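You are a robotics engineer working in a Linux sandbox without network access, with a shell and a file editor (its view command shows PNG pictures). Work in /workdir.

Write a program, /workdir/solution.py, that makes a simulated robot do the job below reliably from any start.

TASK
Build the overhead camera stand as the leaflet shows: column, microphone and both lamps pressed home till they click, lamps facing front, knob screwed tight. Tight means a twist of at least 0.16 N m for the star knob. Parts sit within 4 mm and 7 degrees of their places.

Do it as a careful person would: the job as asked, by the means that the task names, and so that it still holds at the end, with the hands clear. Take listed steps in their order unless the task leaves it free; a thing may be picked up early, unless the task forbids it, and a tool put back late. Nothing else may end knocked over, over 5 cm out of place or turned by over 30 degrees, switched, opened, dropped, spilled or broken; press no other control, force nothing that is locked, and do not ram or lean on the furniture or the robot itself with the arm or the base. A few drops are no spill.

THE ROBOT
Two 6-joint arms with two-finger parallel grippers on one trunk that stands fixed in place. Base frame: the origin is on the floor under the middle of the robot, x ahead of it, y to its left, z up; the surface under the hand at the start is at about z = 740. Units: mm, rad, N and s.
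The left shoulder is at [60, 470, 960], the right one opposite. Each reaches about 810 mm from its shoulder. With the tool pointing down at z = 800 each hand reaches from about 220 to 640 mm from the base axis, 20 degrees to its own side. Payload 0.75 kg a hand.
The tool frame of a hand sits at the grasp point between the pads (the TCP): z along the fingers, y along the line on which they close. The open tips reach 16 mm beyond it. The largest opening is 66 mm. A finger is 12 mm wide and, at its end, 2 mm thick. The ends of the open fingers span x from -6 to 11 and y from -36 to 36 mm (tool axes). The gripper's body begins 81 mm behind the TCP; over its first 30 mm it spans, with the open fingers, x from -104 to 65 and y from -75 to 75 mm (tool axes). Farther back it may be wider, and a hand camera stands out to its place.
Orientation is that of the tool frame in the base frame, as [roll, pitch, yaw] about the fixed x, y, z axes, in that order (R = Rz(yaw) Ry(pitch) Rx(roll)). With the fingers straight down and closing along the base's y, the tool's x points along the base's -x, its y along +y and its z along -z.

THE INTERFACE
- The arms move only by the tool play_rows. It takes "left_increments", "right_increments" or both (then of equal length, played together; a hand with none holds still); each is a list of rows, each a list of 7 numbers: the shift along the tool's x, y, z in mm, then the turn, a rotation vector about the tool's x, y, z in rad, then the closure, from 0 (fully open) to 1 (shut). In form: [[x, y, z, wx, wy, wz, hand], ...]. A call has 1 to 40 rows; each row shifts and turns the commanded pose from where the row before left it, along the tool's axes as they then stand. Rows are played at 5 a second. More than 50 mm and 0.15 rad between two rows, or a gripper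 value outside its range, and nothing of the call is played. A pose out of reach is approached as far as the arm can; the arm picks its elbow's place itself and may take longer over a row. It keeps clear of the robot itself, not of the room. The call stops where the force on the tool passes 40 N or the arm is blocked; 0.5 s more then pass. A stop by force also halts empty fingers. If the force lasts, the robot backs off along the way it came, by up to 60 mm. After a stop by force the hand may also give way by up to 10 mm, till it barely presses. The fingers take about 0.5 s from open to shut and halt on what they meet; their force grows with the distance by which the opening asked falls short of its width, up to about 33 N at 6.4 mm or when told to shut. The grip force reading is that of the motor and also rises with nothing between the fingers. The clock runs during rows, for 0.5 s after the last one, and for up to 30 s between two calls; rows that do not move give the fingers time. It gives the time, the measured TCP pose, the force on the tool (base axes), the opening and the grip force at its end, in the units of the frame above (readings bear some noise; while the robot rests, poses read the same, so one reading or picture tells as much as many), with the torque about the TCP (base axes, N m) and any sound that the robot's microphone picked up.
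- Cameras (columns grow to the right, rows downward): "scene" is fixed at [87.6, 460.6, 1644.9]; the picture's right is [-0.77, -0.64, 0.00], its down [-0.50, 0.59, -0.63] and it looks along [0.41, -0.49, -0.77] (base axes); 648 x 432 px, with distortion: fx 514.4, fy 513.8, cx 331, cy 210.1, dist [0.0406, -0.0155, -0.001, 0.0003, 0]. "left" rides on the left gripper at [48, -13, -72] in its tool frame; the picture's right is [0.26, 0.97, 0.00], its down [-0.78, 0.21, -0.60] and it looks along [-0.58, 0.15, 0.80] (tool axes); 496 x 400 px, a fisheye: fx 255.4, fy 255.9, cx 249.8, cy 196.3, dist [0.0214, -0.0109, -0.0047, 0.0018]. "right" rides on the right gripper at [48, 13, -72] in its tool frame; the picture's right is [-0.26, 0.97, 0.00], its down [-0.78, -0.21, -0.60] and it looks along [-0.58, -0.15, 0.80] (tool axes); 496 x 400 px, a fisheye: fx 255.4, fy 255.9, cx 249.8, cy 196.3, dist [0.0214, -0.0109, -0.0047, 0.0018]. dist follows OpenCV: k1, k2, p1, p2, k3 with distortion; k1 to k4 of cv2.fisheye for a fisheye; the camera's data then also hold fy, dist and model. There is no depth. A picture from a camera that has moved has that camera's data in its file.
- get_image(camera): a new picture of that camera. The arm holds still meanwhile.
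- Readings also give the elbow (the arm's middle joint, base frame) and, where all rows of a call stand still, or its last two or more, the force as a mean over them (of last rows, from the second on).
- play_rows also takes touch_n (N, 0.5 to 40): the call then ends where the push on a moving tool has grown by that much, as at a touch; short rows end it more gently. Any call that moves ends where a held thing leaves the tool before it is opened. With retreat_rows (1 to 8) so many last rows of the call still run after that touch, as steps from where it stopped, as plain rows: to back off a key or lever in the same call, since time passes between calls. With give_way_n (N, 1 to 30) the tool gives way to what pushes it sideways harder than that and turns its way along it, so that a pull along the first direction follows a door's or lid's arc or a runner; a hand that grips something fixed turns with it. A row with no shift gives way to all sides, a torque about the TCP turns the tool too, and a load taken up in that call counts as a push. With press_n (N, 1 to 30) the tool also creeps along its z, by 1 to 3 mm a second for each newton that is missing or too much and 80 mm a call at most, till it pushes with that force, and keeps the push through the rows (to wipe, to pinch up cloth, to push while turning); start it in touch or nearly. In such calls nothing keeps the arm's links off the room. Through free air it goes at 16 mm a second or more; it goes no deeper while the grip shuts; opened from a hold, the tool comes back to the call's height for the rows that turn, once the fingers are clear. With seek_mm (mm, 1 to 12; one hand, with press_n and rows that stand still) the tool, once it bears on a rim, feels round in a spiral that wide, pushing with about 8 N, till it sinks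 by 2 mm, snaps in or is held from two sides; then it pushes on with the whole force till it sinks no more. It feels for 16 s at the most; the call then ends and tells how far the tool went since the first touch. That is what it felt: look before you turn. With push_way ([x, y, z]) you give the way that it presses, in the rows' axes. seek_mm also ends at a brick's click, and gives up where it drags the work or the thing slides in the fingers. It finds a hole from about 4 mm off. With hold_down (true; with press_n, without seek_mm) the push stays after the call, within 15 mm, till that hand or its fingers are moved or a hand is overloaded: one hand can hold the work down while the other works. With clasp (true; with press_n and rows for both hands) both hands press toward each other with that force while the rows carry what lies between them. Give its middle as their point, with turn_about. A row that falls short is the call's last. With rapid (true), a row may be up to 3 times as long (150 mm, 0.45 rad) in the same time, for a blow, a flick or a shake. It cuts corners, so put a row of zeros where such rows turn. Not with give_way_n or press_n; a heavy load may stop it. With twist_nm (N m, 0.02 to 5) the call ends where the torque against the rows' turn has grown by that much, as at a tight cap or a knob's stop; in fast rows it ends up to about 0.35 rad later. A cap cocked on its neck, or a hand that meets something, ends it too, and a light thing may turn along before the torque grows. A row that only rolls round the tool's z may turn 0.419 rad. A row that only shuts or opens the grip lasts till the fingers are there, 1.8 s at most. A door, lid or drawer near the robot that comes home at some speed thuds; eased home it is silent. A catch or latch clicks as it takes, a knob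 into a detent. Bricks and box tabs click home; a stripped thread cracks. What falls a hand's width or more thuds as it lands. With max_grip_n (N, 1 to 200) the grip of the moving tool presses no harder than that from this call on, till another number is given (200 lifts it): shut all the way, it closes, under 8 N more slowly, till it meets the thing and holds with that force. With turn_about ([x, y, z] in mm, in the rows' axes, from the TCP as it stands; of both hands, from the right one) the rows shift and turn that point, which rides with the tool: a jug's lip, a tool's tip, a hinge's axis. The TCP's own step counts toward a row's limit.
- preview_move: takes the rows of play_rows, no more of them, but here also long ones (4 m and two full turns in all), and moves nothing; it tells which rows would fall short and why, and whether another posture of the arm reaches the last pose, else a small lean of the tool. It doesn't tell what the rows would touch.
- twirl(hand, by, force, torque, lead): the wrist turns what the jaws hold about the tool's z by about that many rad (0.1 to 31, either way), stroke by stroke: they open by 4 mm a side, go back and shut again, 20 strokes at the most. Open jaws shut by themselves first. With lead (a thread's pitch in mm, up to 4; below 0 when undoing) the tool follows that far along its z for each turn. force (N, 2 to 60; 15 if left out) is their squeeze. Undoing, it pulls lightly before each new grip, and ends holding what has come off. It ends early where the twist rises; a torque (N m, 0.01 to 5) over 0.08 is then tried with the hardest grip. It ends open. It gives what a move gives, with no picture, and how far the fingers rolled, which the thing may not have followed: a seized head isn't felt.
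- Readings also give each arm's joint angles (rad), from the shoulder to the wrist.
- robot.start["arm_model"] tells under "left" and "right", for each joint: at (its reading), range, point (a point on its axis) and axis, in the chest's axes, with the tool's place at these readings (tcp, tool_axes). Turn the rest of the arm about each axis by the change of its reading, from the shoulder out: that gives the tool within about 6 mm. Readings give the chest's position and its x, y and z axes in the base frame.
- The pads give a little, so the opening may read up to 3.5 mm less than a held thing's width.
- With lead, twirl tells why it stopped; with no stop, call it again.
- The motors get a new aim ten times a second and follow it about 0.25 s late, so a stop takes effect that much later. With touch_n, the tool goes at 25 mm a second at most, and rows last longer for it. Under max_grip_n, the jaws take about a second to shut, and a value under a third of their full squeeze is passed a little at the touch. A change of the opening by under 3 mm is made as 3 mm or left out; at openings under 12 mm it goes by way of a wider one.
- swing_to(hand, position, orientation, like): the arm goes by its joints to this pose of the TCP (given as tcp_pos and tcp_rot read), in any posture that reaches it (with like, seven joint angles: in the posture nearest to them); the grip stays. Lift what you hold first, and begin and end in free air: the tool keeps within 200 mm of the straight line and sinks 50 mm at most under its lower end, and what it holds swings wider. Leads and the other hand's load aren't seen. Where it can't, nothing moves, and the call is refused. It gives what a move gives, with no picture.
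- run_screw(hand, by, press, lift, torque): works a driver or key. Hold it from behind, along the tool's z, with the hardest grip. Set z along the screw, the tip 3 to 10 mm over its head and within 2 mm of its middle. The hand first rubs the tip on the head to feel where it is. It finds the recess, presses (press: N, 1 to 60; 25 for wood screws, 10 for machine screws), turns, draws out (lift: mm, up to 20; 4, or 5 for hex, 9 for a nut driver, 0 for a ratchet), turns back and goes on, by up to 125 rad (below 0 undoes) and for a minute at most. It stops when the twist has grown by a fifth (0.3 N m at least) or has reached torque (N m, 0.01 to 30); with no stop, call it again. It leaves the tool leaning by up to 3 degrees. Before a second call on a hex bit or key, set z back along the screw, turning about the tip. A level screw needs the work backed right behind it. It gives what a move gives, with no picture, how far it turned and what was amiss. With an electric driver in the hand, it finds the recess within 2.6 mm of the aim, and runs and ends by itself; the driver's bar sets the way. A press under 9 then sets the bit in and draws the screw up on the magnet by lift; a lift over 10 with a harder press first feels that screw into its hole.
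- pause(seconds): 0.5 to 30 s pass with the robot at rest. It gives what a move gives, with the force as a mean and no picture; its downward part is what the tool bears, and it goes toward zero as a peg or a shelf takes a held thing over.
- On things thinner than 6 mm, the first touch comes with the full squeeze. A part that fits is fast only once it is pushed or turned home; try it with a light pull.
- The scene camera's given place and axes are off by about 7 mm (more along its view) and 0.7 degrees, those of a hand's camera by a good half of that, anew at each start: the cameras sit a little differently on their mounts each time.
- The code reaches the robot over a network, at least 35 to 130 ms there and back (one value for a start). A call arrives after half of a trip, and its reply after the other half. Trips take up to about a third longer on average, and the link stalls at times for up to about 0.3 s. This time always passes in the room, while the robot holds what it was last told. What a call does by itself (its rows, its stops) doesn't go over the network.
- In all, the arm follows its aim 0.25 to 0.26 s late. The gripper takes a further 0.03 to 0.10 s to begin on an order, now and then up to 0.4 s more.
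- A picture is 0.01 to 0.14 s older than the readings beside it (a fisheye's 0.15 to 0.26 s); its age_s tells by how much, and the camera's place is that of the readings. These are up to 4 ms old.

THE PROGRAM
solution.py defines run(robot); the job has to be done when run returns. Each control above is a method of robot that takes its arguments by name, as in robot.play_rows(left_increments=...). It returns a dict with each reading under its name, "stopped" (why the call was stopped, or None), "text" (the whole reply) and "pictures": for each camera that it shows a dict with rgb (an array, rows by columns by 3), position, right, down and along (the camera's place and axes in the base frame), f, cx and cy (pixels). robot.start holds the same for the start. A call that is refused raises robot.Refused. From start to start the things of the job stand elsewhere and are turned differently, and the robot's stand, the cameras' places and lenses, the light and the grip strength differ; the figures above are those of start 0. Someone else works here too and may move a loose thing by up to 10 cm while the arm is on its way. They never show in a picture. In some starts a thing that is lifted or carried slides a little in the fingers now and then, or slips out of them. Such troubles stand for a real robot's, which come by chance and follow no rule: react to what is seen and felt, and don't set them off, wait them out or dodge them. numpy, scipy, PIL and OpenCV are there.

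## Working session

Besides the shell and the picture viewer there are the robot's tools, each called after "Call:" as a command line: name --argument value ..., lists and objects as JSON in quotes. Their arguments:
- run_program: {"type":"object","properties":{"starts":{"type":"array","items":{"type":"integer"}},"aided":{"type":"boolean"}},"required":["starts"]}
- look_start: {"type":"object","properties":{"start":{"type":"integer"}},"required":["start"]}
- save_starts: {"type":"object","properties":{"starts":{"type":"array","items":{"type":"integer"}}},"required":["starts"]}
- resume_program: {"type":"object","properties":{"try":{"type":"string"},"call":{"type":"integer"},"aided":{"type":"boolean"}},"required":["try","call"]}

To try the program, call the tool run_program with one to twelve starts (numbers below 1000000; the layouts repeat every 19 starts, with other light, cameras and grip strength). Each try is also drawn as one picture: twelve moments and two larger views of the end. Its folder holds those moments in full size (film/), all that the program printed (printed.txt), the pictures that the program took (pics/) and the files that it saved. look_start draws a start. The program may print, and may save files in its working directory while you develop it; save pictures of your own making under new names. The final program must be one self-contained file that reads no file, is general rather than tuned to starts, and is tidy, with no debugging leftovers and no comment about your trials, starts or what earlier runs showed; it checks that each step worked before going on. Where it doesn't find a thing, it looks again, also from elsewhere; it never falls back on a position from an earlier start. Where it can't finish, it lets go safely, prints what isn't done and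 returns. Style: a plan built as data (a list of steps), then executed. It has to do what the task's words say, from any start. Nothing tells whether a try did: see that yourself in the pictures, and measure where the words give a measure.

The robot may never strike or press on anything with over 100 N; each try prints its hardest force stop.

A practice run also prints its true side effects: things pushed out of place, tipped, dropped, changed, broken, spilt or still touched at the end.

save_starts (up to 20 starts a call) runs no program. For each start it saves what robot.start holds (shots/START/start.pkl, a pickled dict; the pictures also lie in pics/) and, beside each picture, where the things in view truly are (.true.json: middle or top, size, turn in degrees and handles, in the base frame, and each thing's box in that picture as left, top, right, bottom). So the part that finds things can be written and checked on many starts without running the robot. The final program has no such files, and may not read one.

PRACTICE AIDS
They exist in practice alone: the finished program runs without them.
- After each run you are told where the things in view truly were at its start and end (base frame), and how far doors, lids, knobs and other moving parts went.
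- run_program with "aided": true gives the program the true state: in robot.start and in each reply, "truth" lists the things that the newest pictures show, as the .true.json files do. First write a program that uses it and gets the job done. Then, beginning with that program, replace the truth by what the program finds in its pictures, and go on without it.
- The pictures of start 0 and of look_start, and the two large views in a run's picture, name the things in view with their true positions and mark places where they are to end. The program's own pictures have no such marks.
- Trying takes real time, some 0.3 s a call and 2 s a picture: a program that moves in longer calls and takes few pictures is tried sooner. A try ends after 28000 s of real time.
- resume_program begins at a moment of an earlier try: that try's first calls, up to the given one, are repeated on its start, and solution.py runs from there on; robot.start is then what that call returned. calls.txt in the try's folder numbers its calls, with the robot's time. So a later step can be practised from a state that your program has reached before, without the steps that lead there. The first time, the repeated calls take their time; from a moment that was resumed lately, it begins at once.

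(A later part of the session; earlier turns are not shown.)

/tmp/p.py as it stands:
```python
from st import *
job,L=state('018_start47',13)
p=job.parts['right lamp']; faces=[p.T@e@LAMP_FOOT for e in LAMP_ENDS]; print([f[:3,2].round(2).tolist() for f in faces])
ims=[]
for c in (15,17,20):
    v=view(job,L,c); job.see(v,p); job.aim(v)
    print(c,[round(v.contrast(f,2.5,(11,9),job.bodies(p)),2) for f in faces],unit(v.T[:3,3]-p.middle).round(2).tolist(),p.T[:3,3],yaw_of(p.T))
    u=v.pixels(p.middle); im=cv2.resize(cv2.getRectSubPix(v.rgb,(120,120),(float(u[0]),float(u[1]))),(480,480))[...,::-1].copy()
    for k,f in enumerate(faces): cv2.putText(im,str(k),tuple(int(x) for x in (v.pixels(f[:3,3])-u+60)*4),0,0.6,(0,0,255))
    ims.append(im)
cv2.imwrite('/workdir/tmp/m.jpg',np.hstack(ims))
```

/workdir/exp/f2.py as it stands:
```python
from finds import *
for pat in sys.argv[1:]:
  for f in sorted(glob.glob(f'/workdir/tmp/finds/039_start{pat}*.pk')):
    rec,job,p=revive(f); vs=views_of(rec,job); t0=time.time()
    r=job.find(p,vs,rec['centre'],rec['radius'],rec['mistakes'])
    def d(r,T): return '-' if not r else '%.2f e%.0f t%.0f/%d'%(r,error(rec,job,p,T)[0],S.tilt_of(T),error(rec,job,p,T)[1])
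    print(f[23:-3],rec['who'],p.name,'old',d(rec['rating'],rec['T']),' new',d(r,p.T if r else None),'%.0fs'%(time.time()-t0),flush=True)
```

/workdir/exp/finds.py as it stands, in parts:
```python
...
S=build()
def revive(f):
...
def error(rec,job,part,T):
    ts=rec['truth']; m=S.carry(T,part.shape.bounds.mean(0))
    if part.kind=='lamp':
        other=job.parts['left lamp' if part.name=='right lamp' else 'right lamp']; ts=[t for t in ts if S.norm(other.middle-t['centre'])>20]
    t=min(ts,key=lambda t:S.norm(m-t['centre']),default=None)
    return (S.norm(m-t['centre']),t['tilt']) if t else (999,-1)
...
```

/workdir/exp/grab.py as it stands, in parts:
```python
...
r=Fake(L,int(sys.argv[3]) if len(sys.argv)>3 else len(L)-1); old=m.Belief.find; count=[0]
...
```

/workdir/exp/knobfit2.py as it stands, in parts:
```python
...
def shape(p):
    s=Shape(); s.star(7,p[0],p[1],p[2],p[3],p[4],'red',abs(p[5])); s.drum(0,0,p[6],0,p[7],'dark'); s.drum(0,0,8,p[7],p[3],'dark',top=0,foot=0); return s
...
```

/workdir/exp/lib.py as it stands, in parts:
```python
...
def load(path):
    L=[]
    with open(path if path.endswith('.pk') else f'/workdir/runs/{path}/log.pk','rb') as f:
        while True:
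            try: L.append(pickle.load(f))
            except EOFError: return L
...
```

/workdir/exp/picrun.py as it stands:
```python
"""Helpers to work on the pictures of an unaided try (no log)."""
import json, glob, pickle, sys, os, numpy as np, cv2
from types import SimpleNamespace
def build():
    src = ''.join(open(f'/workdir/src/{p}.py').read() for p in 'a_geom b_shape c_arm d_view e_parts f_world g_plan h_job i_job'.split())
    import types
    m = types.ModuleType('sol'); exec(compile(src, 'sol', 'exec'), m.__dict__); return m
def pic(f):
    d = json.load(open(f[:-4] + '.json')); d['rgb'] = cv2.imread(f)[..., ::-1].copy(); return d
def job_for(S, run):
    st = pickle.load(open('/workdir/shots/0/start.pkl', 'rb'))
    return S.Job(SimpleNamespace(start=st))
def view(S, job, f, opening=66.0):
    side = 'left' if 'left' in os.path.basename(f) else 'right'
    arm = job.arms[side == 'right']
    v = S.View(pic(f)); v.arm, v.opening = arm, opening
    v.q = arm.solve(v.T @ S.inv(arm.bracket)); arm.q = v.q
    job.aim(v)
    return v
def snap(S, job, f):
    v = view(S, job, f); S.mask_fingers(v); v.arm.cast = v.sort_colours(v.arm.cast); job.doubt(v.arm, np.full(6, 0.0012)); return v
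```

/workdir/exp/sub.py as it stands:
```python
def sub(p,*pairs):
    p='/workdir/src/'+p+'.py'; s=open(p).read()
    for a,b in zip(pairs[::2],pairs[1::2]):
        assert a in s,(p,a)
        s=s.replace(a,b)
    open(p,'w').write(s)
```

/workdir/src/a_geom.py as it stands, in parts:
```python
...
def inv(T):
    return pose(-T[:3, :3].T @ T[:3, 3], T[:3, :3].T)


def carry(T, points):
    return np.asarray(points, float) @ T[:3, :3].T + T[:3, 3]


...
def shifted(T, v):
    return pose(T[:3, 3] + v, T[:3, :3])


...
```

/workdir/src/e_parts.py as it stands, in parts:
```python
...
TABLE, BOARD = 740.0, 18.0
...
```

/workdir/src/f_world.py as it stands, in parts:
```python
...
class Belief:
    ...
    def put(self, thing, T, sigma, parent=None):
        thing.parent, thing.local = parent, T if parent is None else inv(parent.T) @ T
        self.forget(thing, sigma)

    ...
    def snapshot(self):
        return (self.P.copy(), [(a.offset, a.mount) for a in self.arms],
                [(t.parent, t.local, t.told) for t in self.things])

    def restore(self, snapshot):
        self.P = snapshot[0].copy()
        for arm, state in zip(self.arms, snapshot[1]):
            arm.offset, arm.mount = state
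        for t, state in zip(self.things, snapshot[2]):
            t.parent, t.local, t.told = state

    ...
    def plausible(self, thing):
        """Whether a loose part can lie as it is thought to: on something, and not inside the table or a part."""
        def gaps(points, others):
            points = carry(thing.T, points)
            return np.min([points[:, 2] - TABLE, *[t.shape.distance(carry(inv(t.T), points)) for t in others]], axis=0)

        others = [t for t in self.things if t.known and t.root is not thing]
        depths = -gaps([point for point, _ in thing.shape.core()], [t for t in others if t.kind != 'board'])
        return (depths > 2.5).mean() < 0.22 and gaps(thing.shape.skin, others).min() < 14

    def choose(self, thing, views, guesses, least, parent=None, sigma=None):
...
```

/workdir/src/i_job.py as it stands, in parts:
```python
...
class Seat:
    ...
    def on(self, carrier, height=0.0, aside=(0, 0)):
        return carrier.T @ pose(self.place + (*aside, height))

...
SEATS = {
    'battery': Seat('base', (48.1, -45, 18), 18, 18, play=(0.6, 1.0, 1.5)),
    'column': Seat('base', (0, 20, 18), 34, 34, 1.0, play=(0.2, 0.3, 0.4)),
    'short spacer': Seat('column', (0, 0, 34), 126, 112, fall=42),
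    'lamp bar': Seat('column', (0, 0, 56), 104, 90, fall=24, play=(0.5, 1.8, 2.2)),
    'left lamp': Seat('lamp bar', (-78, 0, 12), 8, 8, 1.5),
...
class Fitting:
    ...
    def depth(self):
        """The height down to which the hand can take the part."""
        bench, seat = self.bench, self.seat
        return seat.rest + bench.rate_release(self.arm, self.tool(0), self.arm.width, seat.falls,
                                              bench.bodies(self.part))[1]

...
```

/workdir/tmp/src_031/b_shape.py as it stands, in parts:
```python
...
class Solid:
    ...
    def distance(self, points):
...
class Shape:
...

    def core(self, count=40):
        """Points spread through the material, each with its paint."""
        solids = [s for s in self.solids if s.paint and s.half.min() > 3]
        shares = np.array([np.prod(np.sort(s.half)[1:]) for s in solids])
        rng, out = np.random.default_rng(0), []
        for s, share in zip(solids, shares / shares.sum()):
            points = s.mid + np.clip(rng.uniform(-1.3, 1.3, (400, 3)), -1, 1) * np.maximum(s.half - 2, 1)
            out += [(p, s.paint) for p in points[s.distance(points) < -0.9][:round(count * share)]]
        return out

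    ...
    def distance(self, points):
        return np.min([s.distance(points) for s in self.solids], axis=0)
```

View /workdir/tmp/a.png

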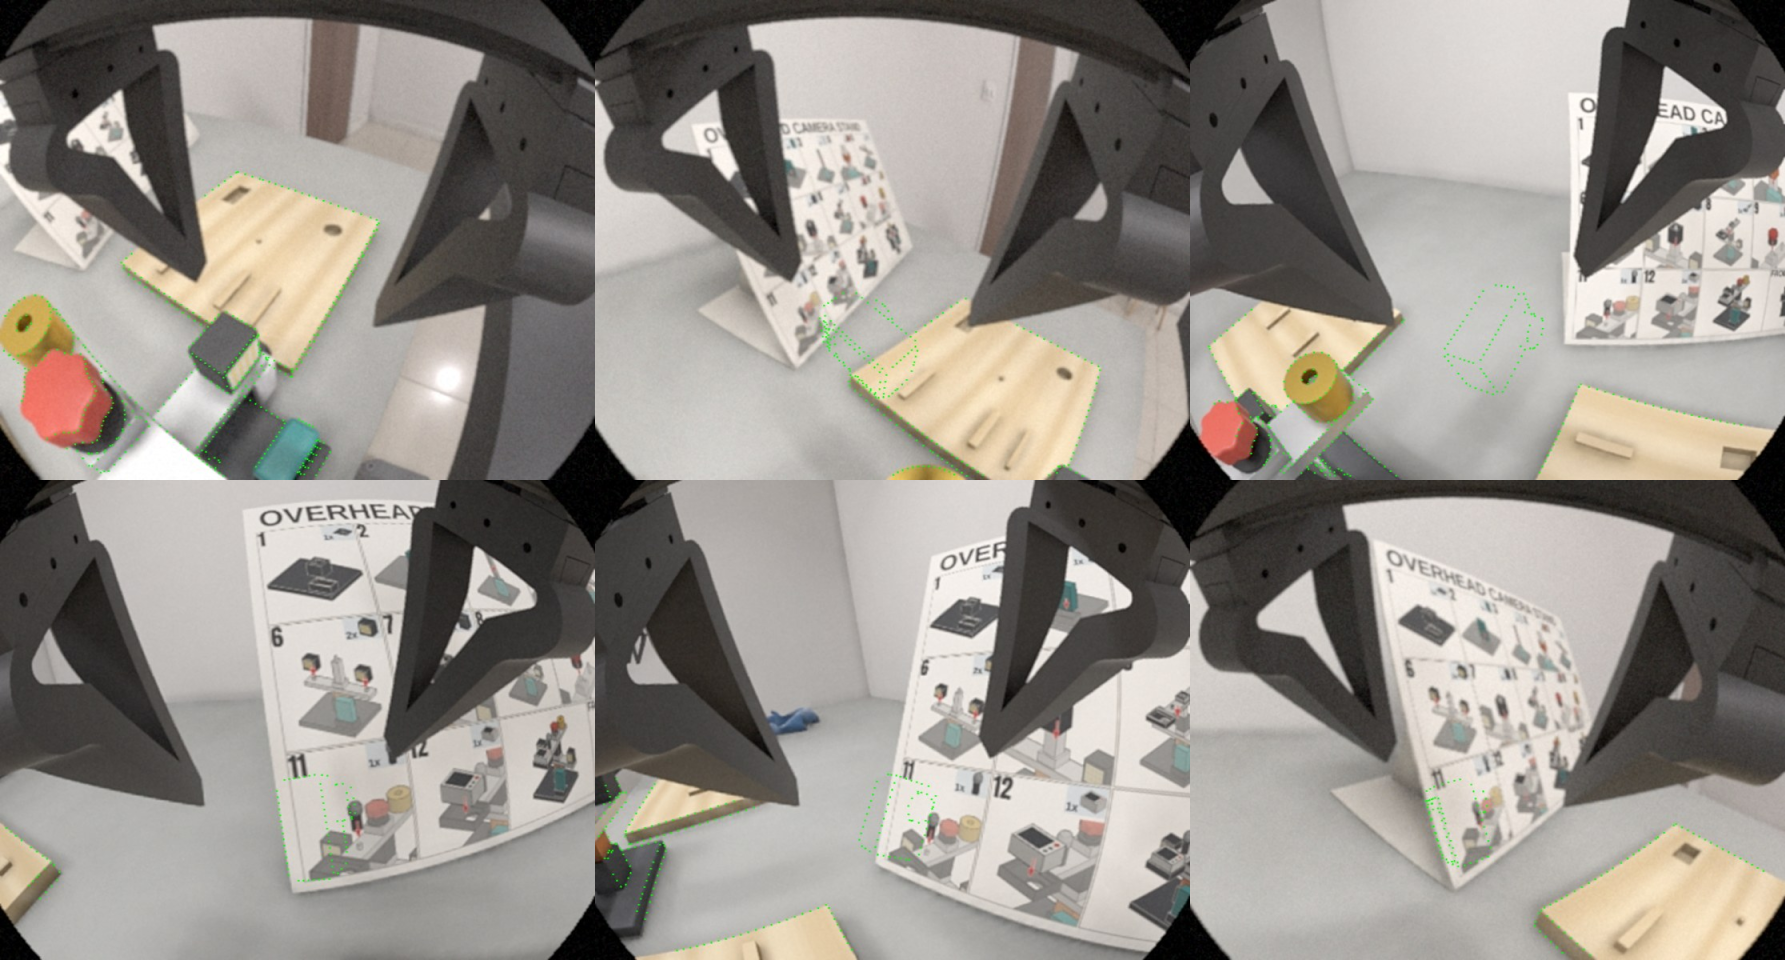

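```bash
cd /workdir/exp; export OMP_NUM_THREADS=1 OPENBLAS_NUM_THREADS=1; (python3 f2.py 4_ 5_ 7_ 8_ 9_ > ../tmp/f2a.log 2>&1 &); timeout 560 python3 f2.py 1_01 3_00 3_01 3_04 6_01 6_02 6_045 111_0028 111_0030 111_023 3_052 3_053 > ../tmp/f2b.log 2>&1; sleep 5; cat ../tmp/f2a.log ../tmp/f2b.log | sed -E 's/^start//; s/_[0-9]{3} / /' | awk '{printf "%s%s", $0, (NR%2?" | ":"\n")}'
```

```text
4_0166 search lamp bar old 0.66 e7 t0/0  new 0.66 e7 t0/0 10s | 4_0171 verify lamp bar old 0.68 e8 t0/0  new 0.68 e8 t0/0 12s
4_0318 search boom old 0.57 e5 t1/0  new 0.57 e5 t1/0 17s | 4_0323 verify boom old 0.59 e5 t1/0  new 0.59 e5 t1/0 18s
4_0462 search counterweight old 0.36 e8 t179/0  new 0.35 e6 t179/0 4s | 4_0466 verify counterweight old 0.68 e4 t180/0  new 0.73 e4 t1/0 3s
5_0070 search battery old 0.74 e2 t0/0  new 0.74 e2 t0/0 3s | 5_0075 verify battery old 0.65 e2 t1/0  new 0.65 e2 t1/0 6s
5_0340 search knob old 0.82 e2 t1/0  new 0.82 e2 t1/0 4s | 5_0345 verify knob old 0.84 e2 t1/0  new 0.84 e2 t1/0 4s
5_0461 search counterweight old 0.75 e3 t91/90  new 0.75 e3 t91/90 7s | 5_0467 verify counterweight old 0.73 e3 t91/90  new 0.73 e3 t91/90 5s
7_0189 search left lamp old 0.72 e1 t92/90  new 0.72 e1 t92/90 7s | 7_0193 verify left lamp old 0.49 e1 t89/90  new 0.49 e1 t89/90 9s
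7_0278 search right lamp old 0.78 e1 t1/0  new 0.78 e1 t1/0 4s | 7_0283 verify right lamp old 0.74 e1 t1/0  new 0.74 e1 t1/0 4s
7_0388 search knob old 0.78 e1 t1/0  new 0.78 e1 t1/0 4s | 1_0119 search battery old 0.72 e5 t91/90  new 0.72 e5 t91/90 3s
1_0123 verify battery old 0.69 e5 t92/90  new 0.68 e5 t89/90 3s | 3_0071 search battery old 0.76 e1 t1/0  new - 7s
3_0076 verify battery old 0.72 e2 t1/0  new - 6s | 3_0156 search lamp bar old 0.65 e4 t1/0  new 0.65 e4 t1/0 11s
3_0161 verify lamp bar old 0.66 e4 t0/0  new 0.66 e4 t0/0 11s | 3_0444 search microphone old 0.62 e4 t1/0  new 0.62 e4 t1/0 4s
3_0448 verify microphone old 0.61 e4 t4/0  new 0.61 e4 t4/0 5s | 6_0128 search short spacer old 0.65 e2 t0/0  new 0.65 e2 t0/0 5s
6_0133 verify short spacer old 0.72 e2 t0/0  new 0.72 e2 t0/0 4s | 6_0201 search left lamp old 0.78 e3 t0/0  new 0.78 e3 t0/0 4s
6_0205 verify left lamp old 0.72 e2 t1/0  new 0.72 e2 t1/0 4s | 6_0452 search long spacer old 0.75 e6 t90/90  new 0.75 e6 t90/90 1s
6_0456 verify long spacer old 0.66 e4 t91/90  new 0.66 e4 t91/90 2s | 111_0028 search lamp bar old 0.34 e229 t1/0  new 0.42 e6 t0/0 4s
111_0230 search lamp bar old 0.49 e3 t1/0  new 0.52 e4 t1/0 7s | 111_0235 verify lamp bar old 0.43 e6 t1/0  new 0.43 e6 t1/0 4s
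111_0235 search lamp bar old 0.48 e3 t1/0  new 0.48 e3 t1/0 8s | 111_0239 verify lamp bar old 0.43 e5 t1/0  new 0.44 e5 t1/0 3s
3_0525 search camera old 0.36 e310 t82/90  new 0.36 e310 t82/90 6s | 3_0530 verify camera old 0.38 e310 t171/90  new 0.38 e310 t171/90 9s
3_0535 search camera old 0.34 e307 t76/90  new 0.34 e307 t76/90 6s | 
```

```bash
cd /workdir; sed -n 1,62p src/b_shape.py; cat tmp/f2a.log | tail -n +18 | sed -E 's/^start//; s/_[0-9]{3} / /' | awk '{printf "%s%s", $0, (NR%2?" | ":"\n")}'
```

```text
# ---------------------------------------------------------------- shapes
class Solid:
    """A box, an upright cylinder or a ball, given by its bounds, with at most one pocket."""

    def __init__(self, kind, lo, hi, paint=None, pocket=None):
        self.kind, self.paint, self.pocket = kind, paint, pocket
        self.lo, self.hi = np.array(lo, float), np.array(hi, float)
        self.mid, self.half = (self.lo + self.hi) / 2, (self.hi - self.lo) / 2

    def span(self, eye, rays):
        """Where the lines eye + t * rays enter and leave."""
        o = eye - self.mid
        d = np.where(np.abs(rays) < 1e-9, 1e-9, rays)
        t0, t1 = (-self.half - o) / d, (self.half - o) / d
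        enter, leave = np.minimum(t0, t1).max(1), np.maximum(t0, t1).min(1)
        if self.kind != 'box':
            k = 3 if self.kind == 'ball' else 2
            a, b = (d[:, :k] ** 2).sum(1), d[:, :k] @ o[:k]
            disc = b * b - a * (o[:k] @ o[:k] - self.half[0] ** 2)
            root = np.sqrt(np.maximum(disc, 0))
            enter = np.maximum(enter, (-b - root) / a)
            leave = np.where(disc > 0, np.minimum(leave, (-b + root) / a), -np.inf)
        return enter, leave

    def hit(self, eye, rays):
        """The first t at which each line is in the material, inf where it misses."""
        enter, leave = self.span(eye, rays)
        if self.pocket is not None:
            a, b = self.pocket.span(eye, rays)
            enter = np.where((a <= enter + 1e-6) & (b > enter), b, enter)
        return np.where((leave > enter + 1e-6) & (enter > 0), enter, np.inf)

    def skin(self, pitch):
        """Points spread over the surface."""
        grid = np.array(list(product(*[np.linspace(-1, 1, int(2 * h / pitch) + 2 + (self.kind != 'box'))
                                       for h in self.half])))
        grid = grid[np.abs(grid).max(1) > 0.99]
        k = {'box': 0, 'round': 2, 'ball': 3}[self.kind]
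        if k:
            grid[:, :k] = unit(grid[:, :k]) * np.abs(grid[:, :k]).max(1, keepdims=True)
        return self.mid + grid * self.half

    def distance(self, points):
        d = np.abs(points - self.mid)
        if self.kind == 'ball':
            return np.linalg.norm(d, axis=1) - self.half[0]
        if self.kind == 'round':
            d = np.c_[np.hypot(d[:, 0], d[:, 1]) - self.half[0], d[:, 2] - self.half[2]]
        else:
            d = d - self.half
        return np.linalg.norm(np.maximum(d, 0), axis=1) + np.minimum(d.max(1), 0)


class Shape:
    """Solids, and points along the lines that they show in a picture."""

    def __init__(self, pitch=2.0):
        self.pitch, self.solids, self.limbs, self.lines = pitch, [], [], []

    def _add(self, points, along, n1, n2, fillet, weight):
        n = len(points)
        cols = [np.broadcast_to(v, (n, 3)) for v in (points, along, n1, n2)]
7_0392 verify knob old 0.81 e1 t1/0  new 0.81 e1 t1/0 4s | 
```

```bash
cd /workdir/exp; grep -n "def distance" -A3 ../src/b_shape.py | tail -5; cat > /tmp/e.py <<'EOF'
from sub import sub
sub('b_shape',
'''    def core(self, count=40):
''',
'''    def depth(self, points):
        """How deep points lie in the material, which the pockets are not."""
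        return np.max([np.minimum(-s.distance(points), s.pocket.distance(points) if s.pocket else np.inf)
                       for s in self.solids], axis=0)

    def core(self, count=40):
''')
sub('f_world',
'''        def gaps(points, others):
            points = carry(thing.T, points)
            return np.min([points[:, 2] - TABLE, *[t.shape.distance(carry(inv(t.T), points)) for t in others]], axis=0)

        others = [t for t in self.things if t.known and t.root is not thing]
        depths = -gaps([point for point, _ in thing.shape.core()], [t for t in others if t.kind != 'board'])
        return (depths > 2.5).mean() < 0.22 and gaps(thing.shape.skin, others).min() < 14
''',
'''        def depths(points, others):
            points = carry(thing.T, points)
            return np.max([TABLE - points[:, 2], *[t.shape.depth(carry(inv(t.T), points)) for t in others]], axis=0)

        others = [t for t in self.things if t.known and t.root is not thing]
        core = np.array([point for point, _ in thing.shape.core(80)])
        sunk = depths(core[thing.shape.depth(core) > 0], [t for t in others if t.kind != 'board']) > 2.5
        return sunk.mean() < 0.2 and depths(thing.shape.skin, others).max() > -14
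''')
EOF
PYTHONPATH=$PYTHONPATH:. python3 /tmp/e.py; cat > f1.py <<'EOF'
from finds import *
out=[]
for f in sorted(glob.glob('/workdir/tmp/finds/*.pk')):
    rec=pickle.load(open(f,'rb'))
    if rec['rating']<0.45: continue
    rec,job,p=revive(f); T=rec['T']; job.put(p,T,np.ones(6)); e,t=error(rec,job,p,T)
    others=[t for t in job.things if t.known and t.root is not p and t.kind!='board']; core=np.array([c for c,_ in p.shape.core(80)]); P=S.carry(T,core[p.shape.depth(core)>0])
    sunk=(np.max([740-P[:,2],*[t.shape.depth(S.carry(S.inv(t.T),P)) for t in others]],axis=0)>2.5).mean()
    if e>25 or sunk>0 or not job.plausible(p): out.append('%s %s %s %.2f %s in%.2f %s'%(f[28:-7],rec['who'][0],p.name[:9],rec['rating'],'TRUE' if e<25 else 'false',sunk,job.plausible(p)))
print(' | '.join(out))
rec,job,p=revive(sorted(glob.glob('/workdir/tmp/finds/039_start3_05*'))[0])
for n,s in S.SEATS.items():
    p=job.parts[n]; b=job.snapshot(); r=[]
    for d in ((0,0,0),(3,0,0),(0,3,-3)):
        job.put(p,S.shifted(s.on(job.parts[s.carrier]),d),np.ones(6)); r.append(bool(job.plausible(p))); job.restore(b)
    print(n,r,end='; ')
EOF
python3 f1.py; cat ../tmp/f2a.log | tail -n +19 | sed -E 's/^start//; s/_[0-9]{3} / /' | awk '{printf "%s%s", $0, (NR%2?" | ":"\n")}'
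```

```text
--
213:    def distance(self, points):
214-        return np.min([s.distance(points) for s in self.solids], axis=0)
215-
216-
111_0170 s lamp bar 0.49 false in0.00 True | 1_0542 s right lam 0.60 false in0.00 True | 1_0546 v right lam 0.59 false in0.00 True | 1_0574 s right lam 0.63 false in0.00 True | 1_0578 v right lam 0.54 false in0.00 True | 3_0501 s camera 0.72 false in0.00 False | 6_0326 v long spac 0.50 false in0.28 False | 6_0358 s long spac 0.68 false in0.46 False | 6_0363 v long spac 0.61 false in0.41 False | 6_0368 s long spac 0.69 false in0.37 False | 6_0373 v long spac 0.74 false in0.41 False | 6_0378 s long spac 0.81 false in0.43 False | 6_0383 v long spac 0.61 false in0.41 False | 6_0388 s long spac 0.67 false in0.46 False | 6_0393 v long spac 0.64 false in0.43 False
battery [True, True, True]; column [True, True, True]; short spacer [True, True, True]; lamp bar [True, True, True]; left lamp [True, True, True]; right lamp [True, True, True]; long spacer [True, True, True]; boom [True, True, True]; knob [True, True, True]; counterweight [True, True, True]; microphone [True, True, True]; camera [True, True, True]; 7_0533 search microphone old 0.58 e1 t1/0  new 0.58 e1 t1/0 5s | 7_0538 verify microphone old 0.60 e1 t1/0  new 0.60 e1 t1/0 5s
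8_0106 search battery old 0.74 e4 t113/112  new 0.74 e4 t113/112 6s | 8_0111 verify battery old 0.71 e3 t112/112  new 0.72 e3 t68/112 4s
```

```bash
cd /workdir; ls; ls vers | tail -15; wc -l src/*.py; cat build.sh dev.sh
```

```text
__pycache__
build.sh
dev.sh
exp
mont.py
nt.sh
pics
runs
shots
solution.py
src
start0
tmp
vers
015.py
016.py
017.py
018.py
019.py
023.py
024.py
025.py
026.py
027.py
028.py
029.py
030.py
035.py
final_031.py
   109 src/a_geom.py
   221 src/b_shape.py
   222 src/c_arm.py
   338 src/d_view.py
    31 src/e1.py
    23 src/e2.py
   183 src/e_parts.py
   345 src/f_world.py
   258 src/g_plan.py
   345 src/h_job.py
   464 src/i_job.py
   195 src/x_dev.py
    43 src/y_drops.py
    12 src/y_state.py
    35 src/z_exp.py
  2824 total
#!/bin/bash
# build.sh OUT parts...
out=$1; shift; cd /workdir; for p in "$@"; do cat src/$p.py; done > $out; python3 -m py_compile $out && wc -l $out
#!/bin/bash
cd /workdir; ./build.sh solution.py a_geom b_shape c_arm d_view e_parts f_world g_plan h_job i_job x_dev "$@"; mkdir -p vers; cp solution.py vers/$(printf %03d $((10#$(ls runs | tail -1 | cut -c1-3)+1))).py
```

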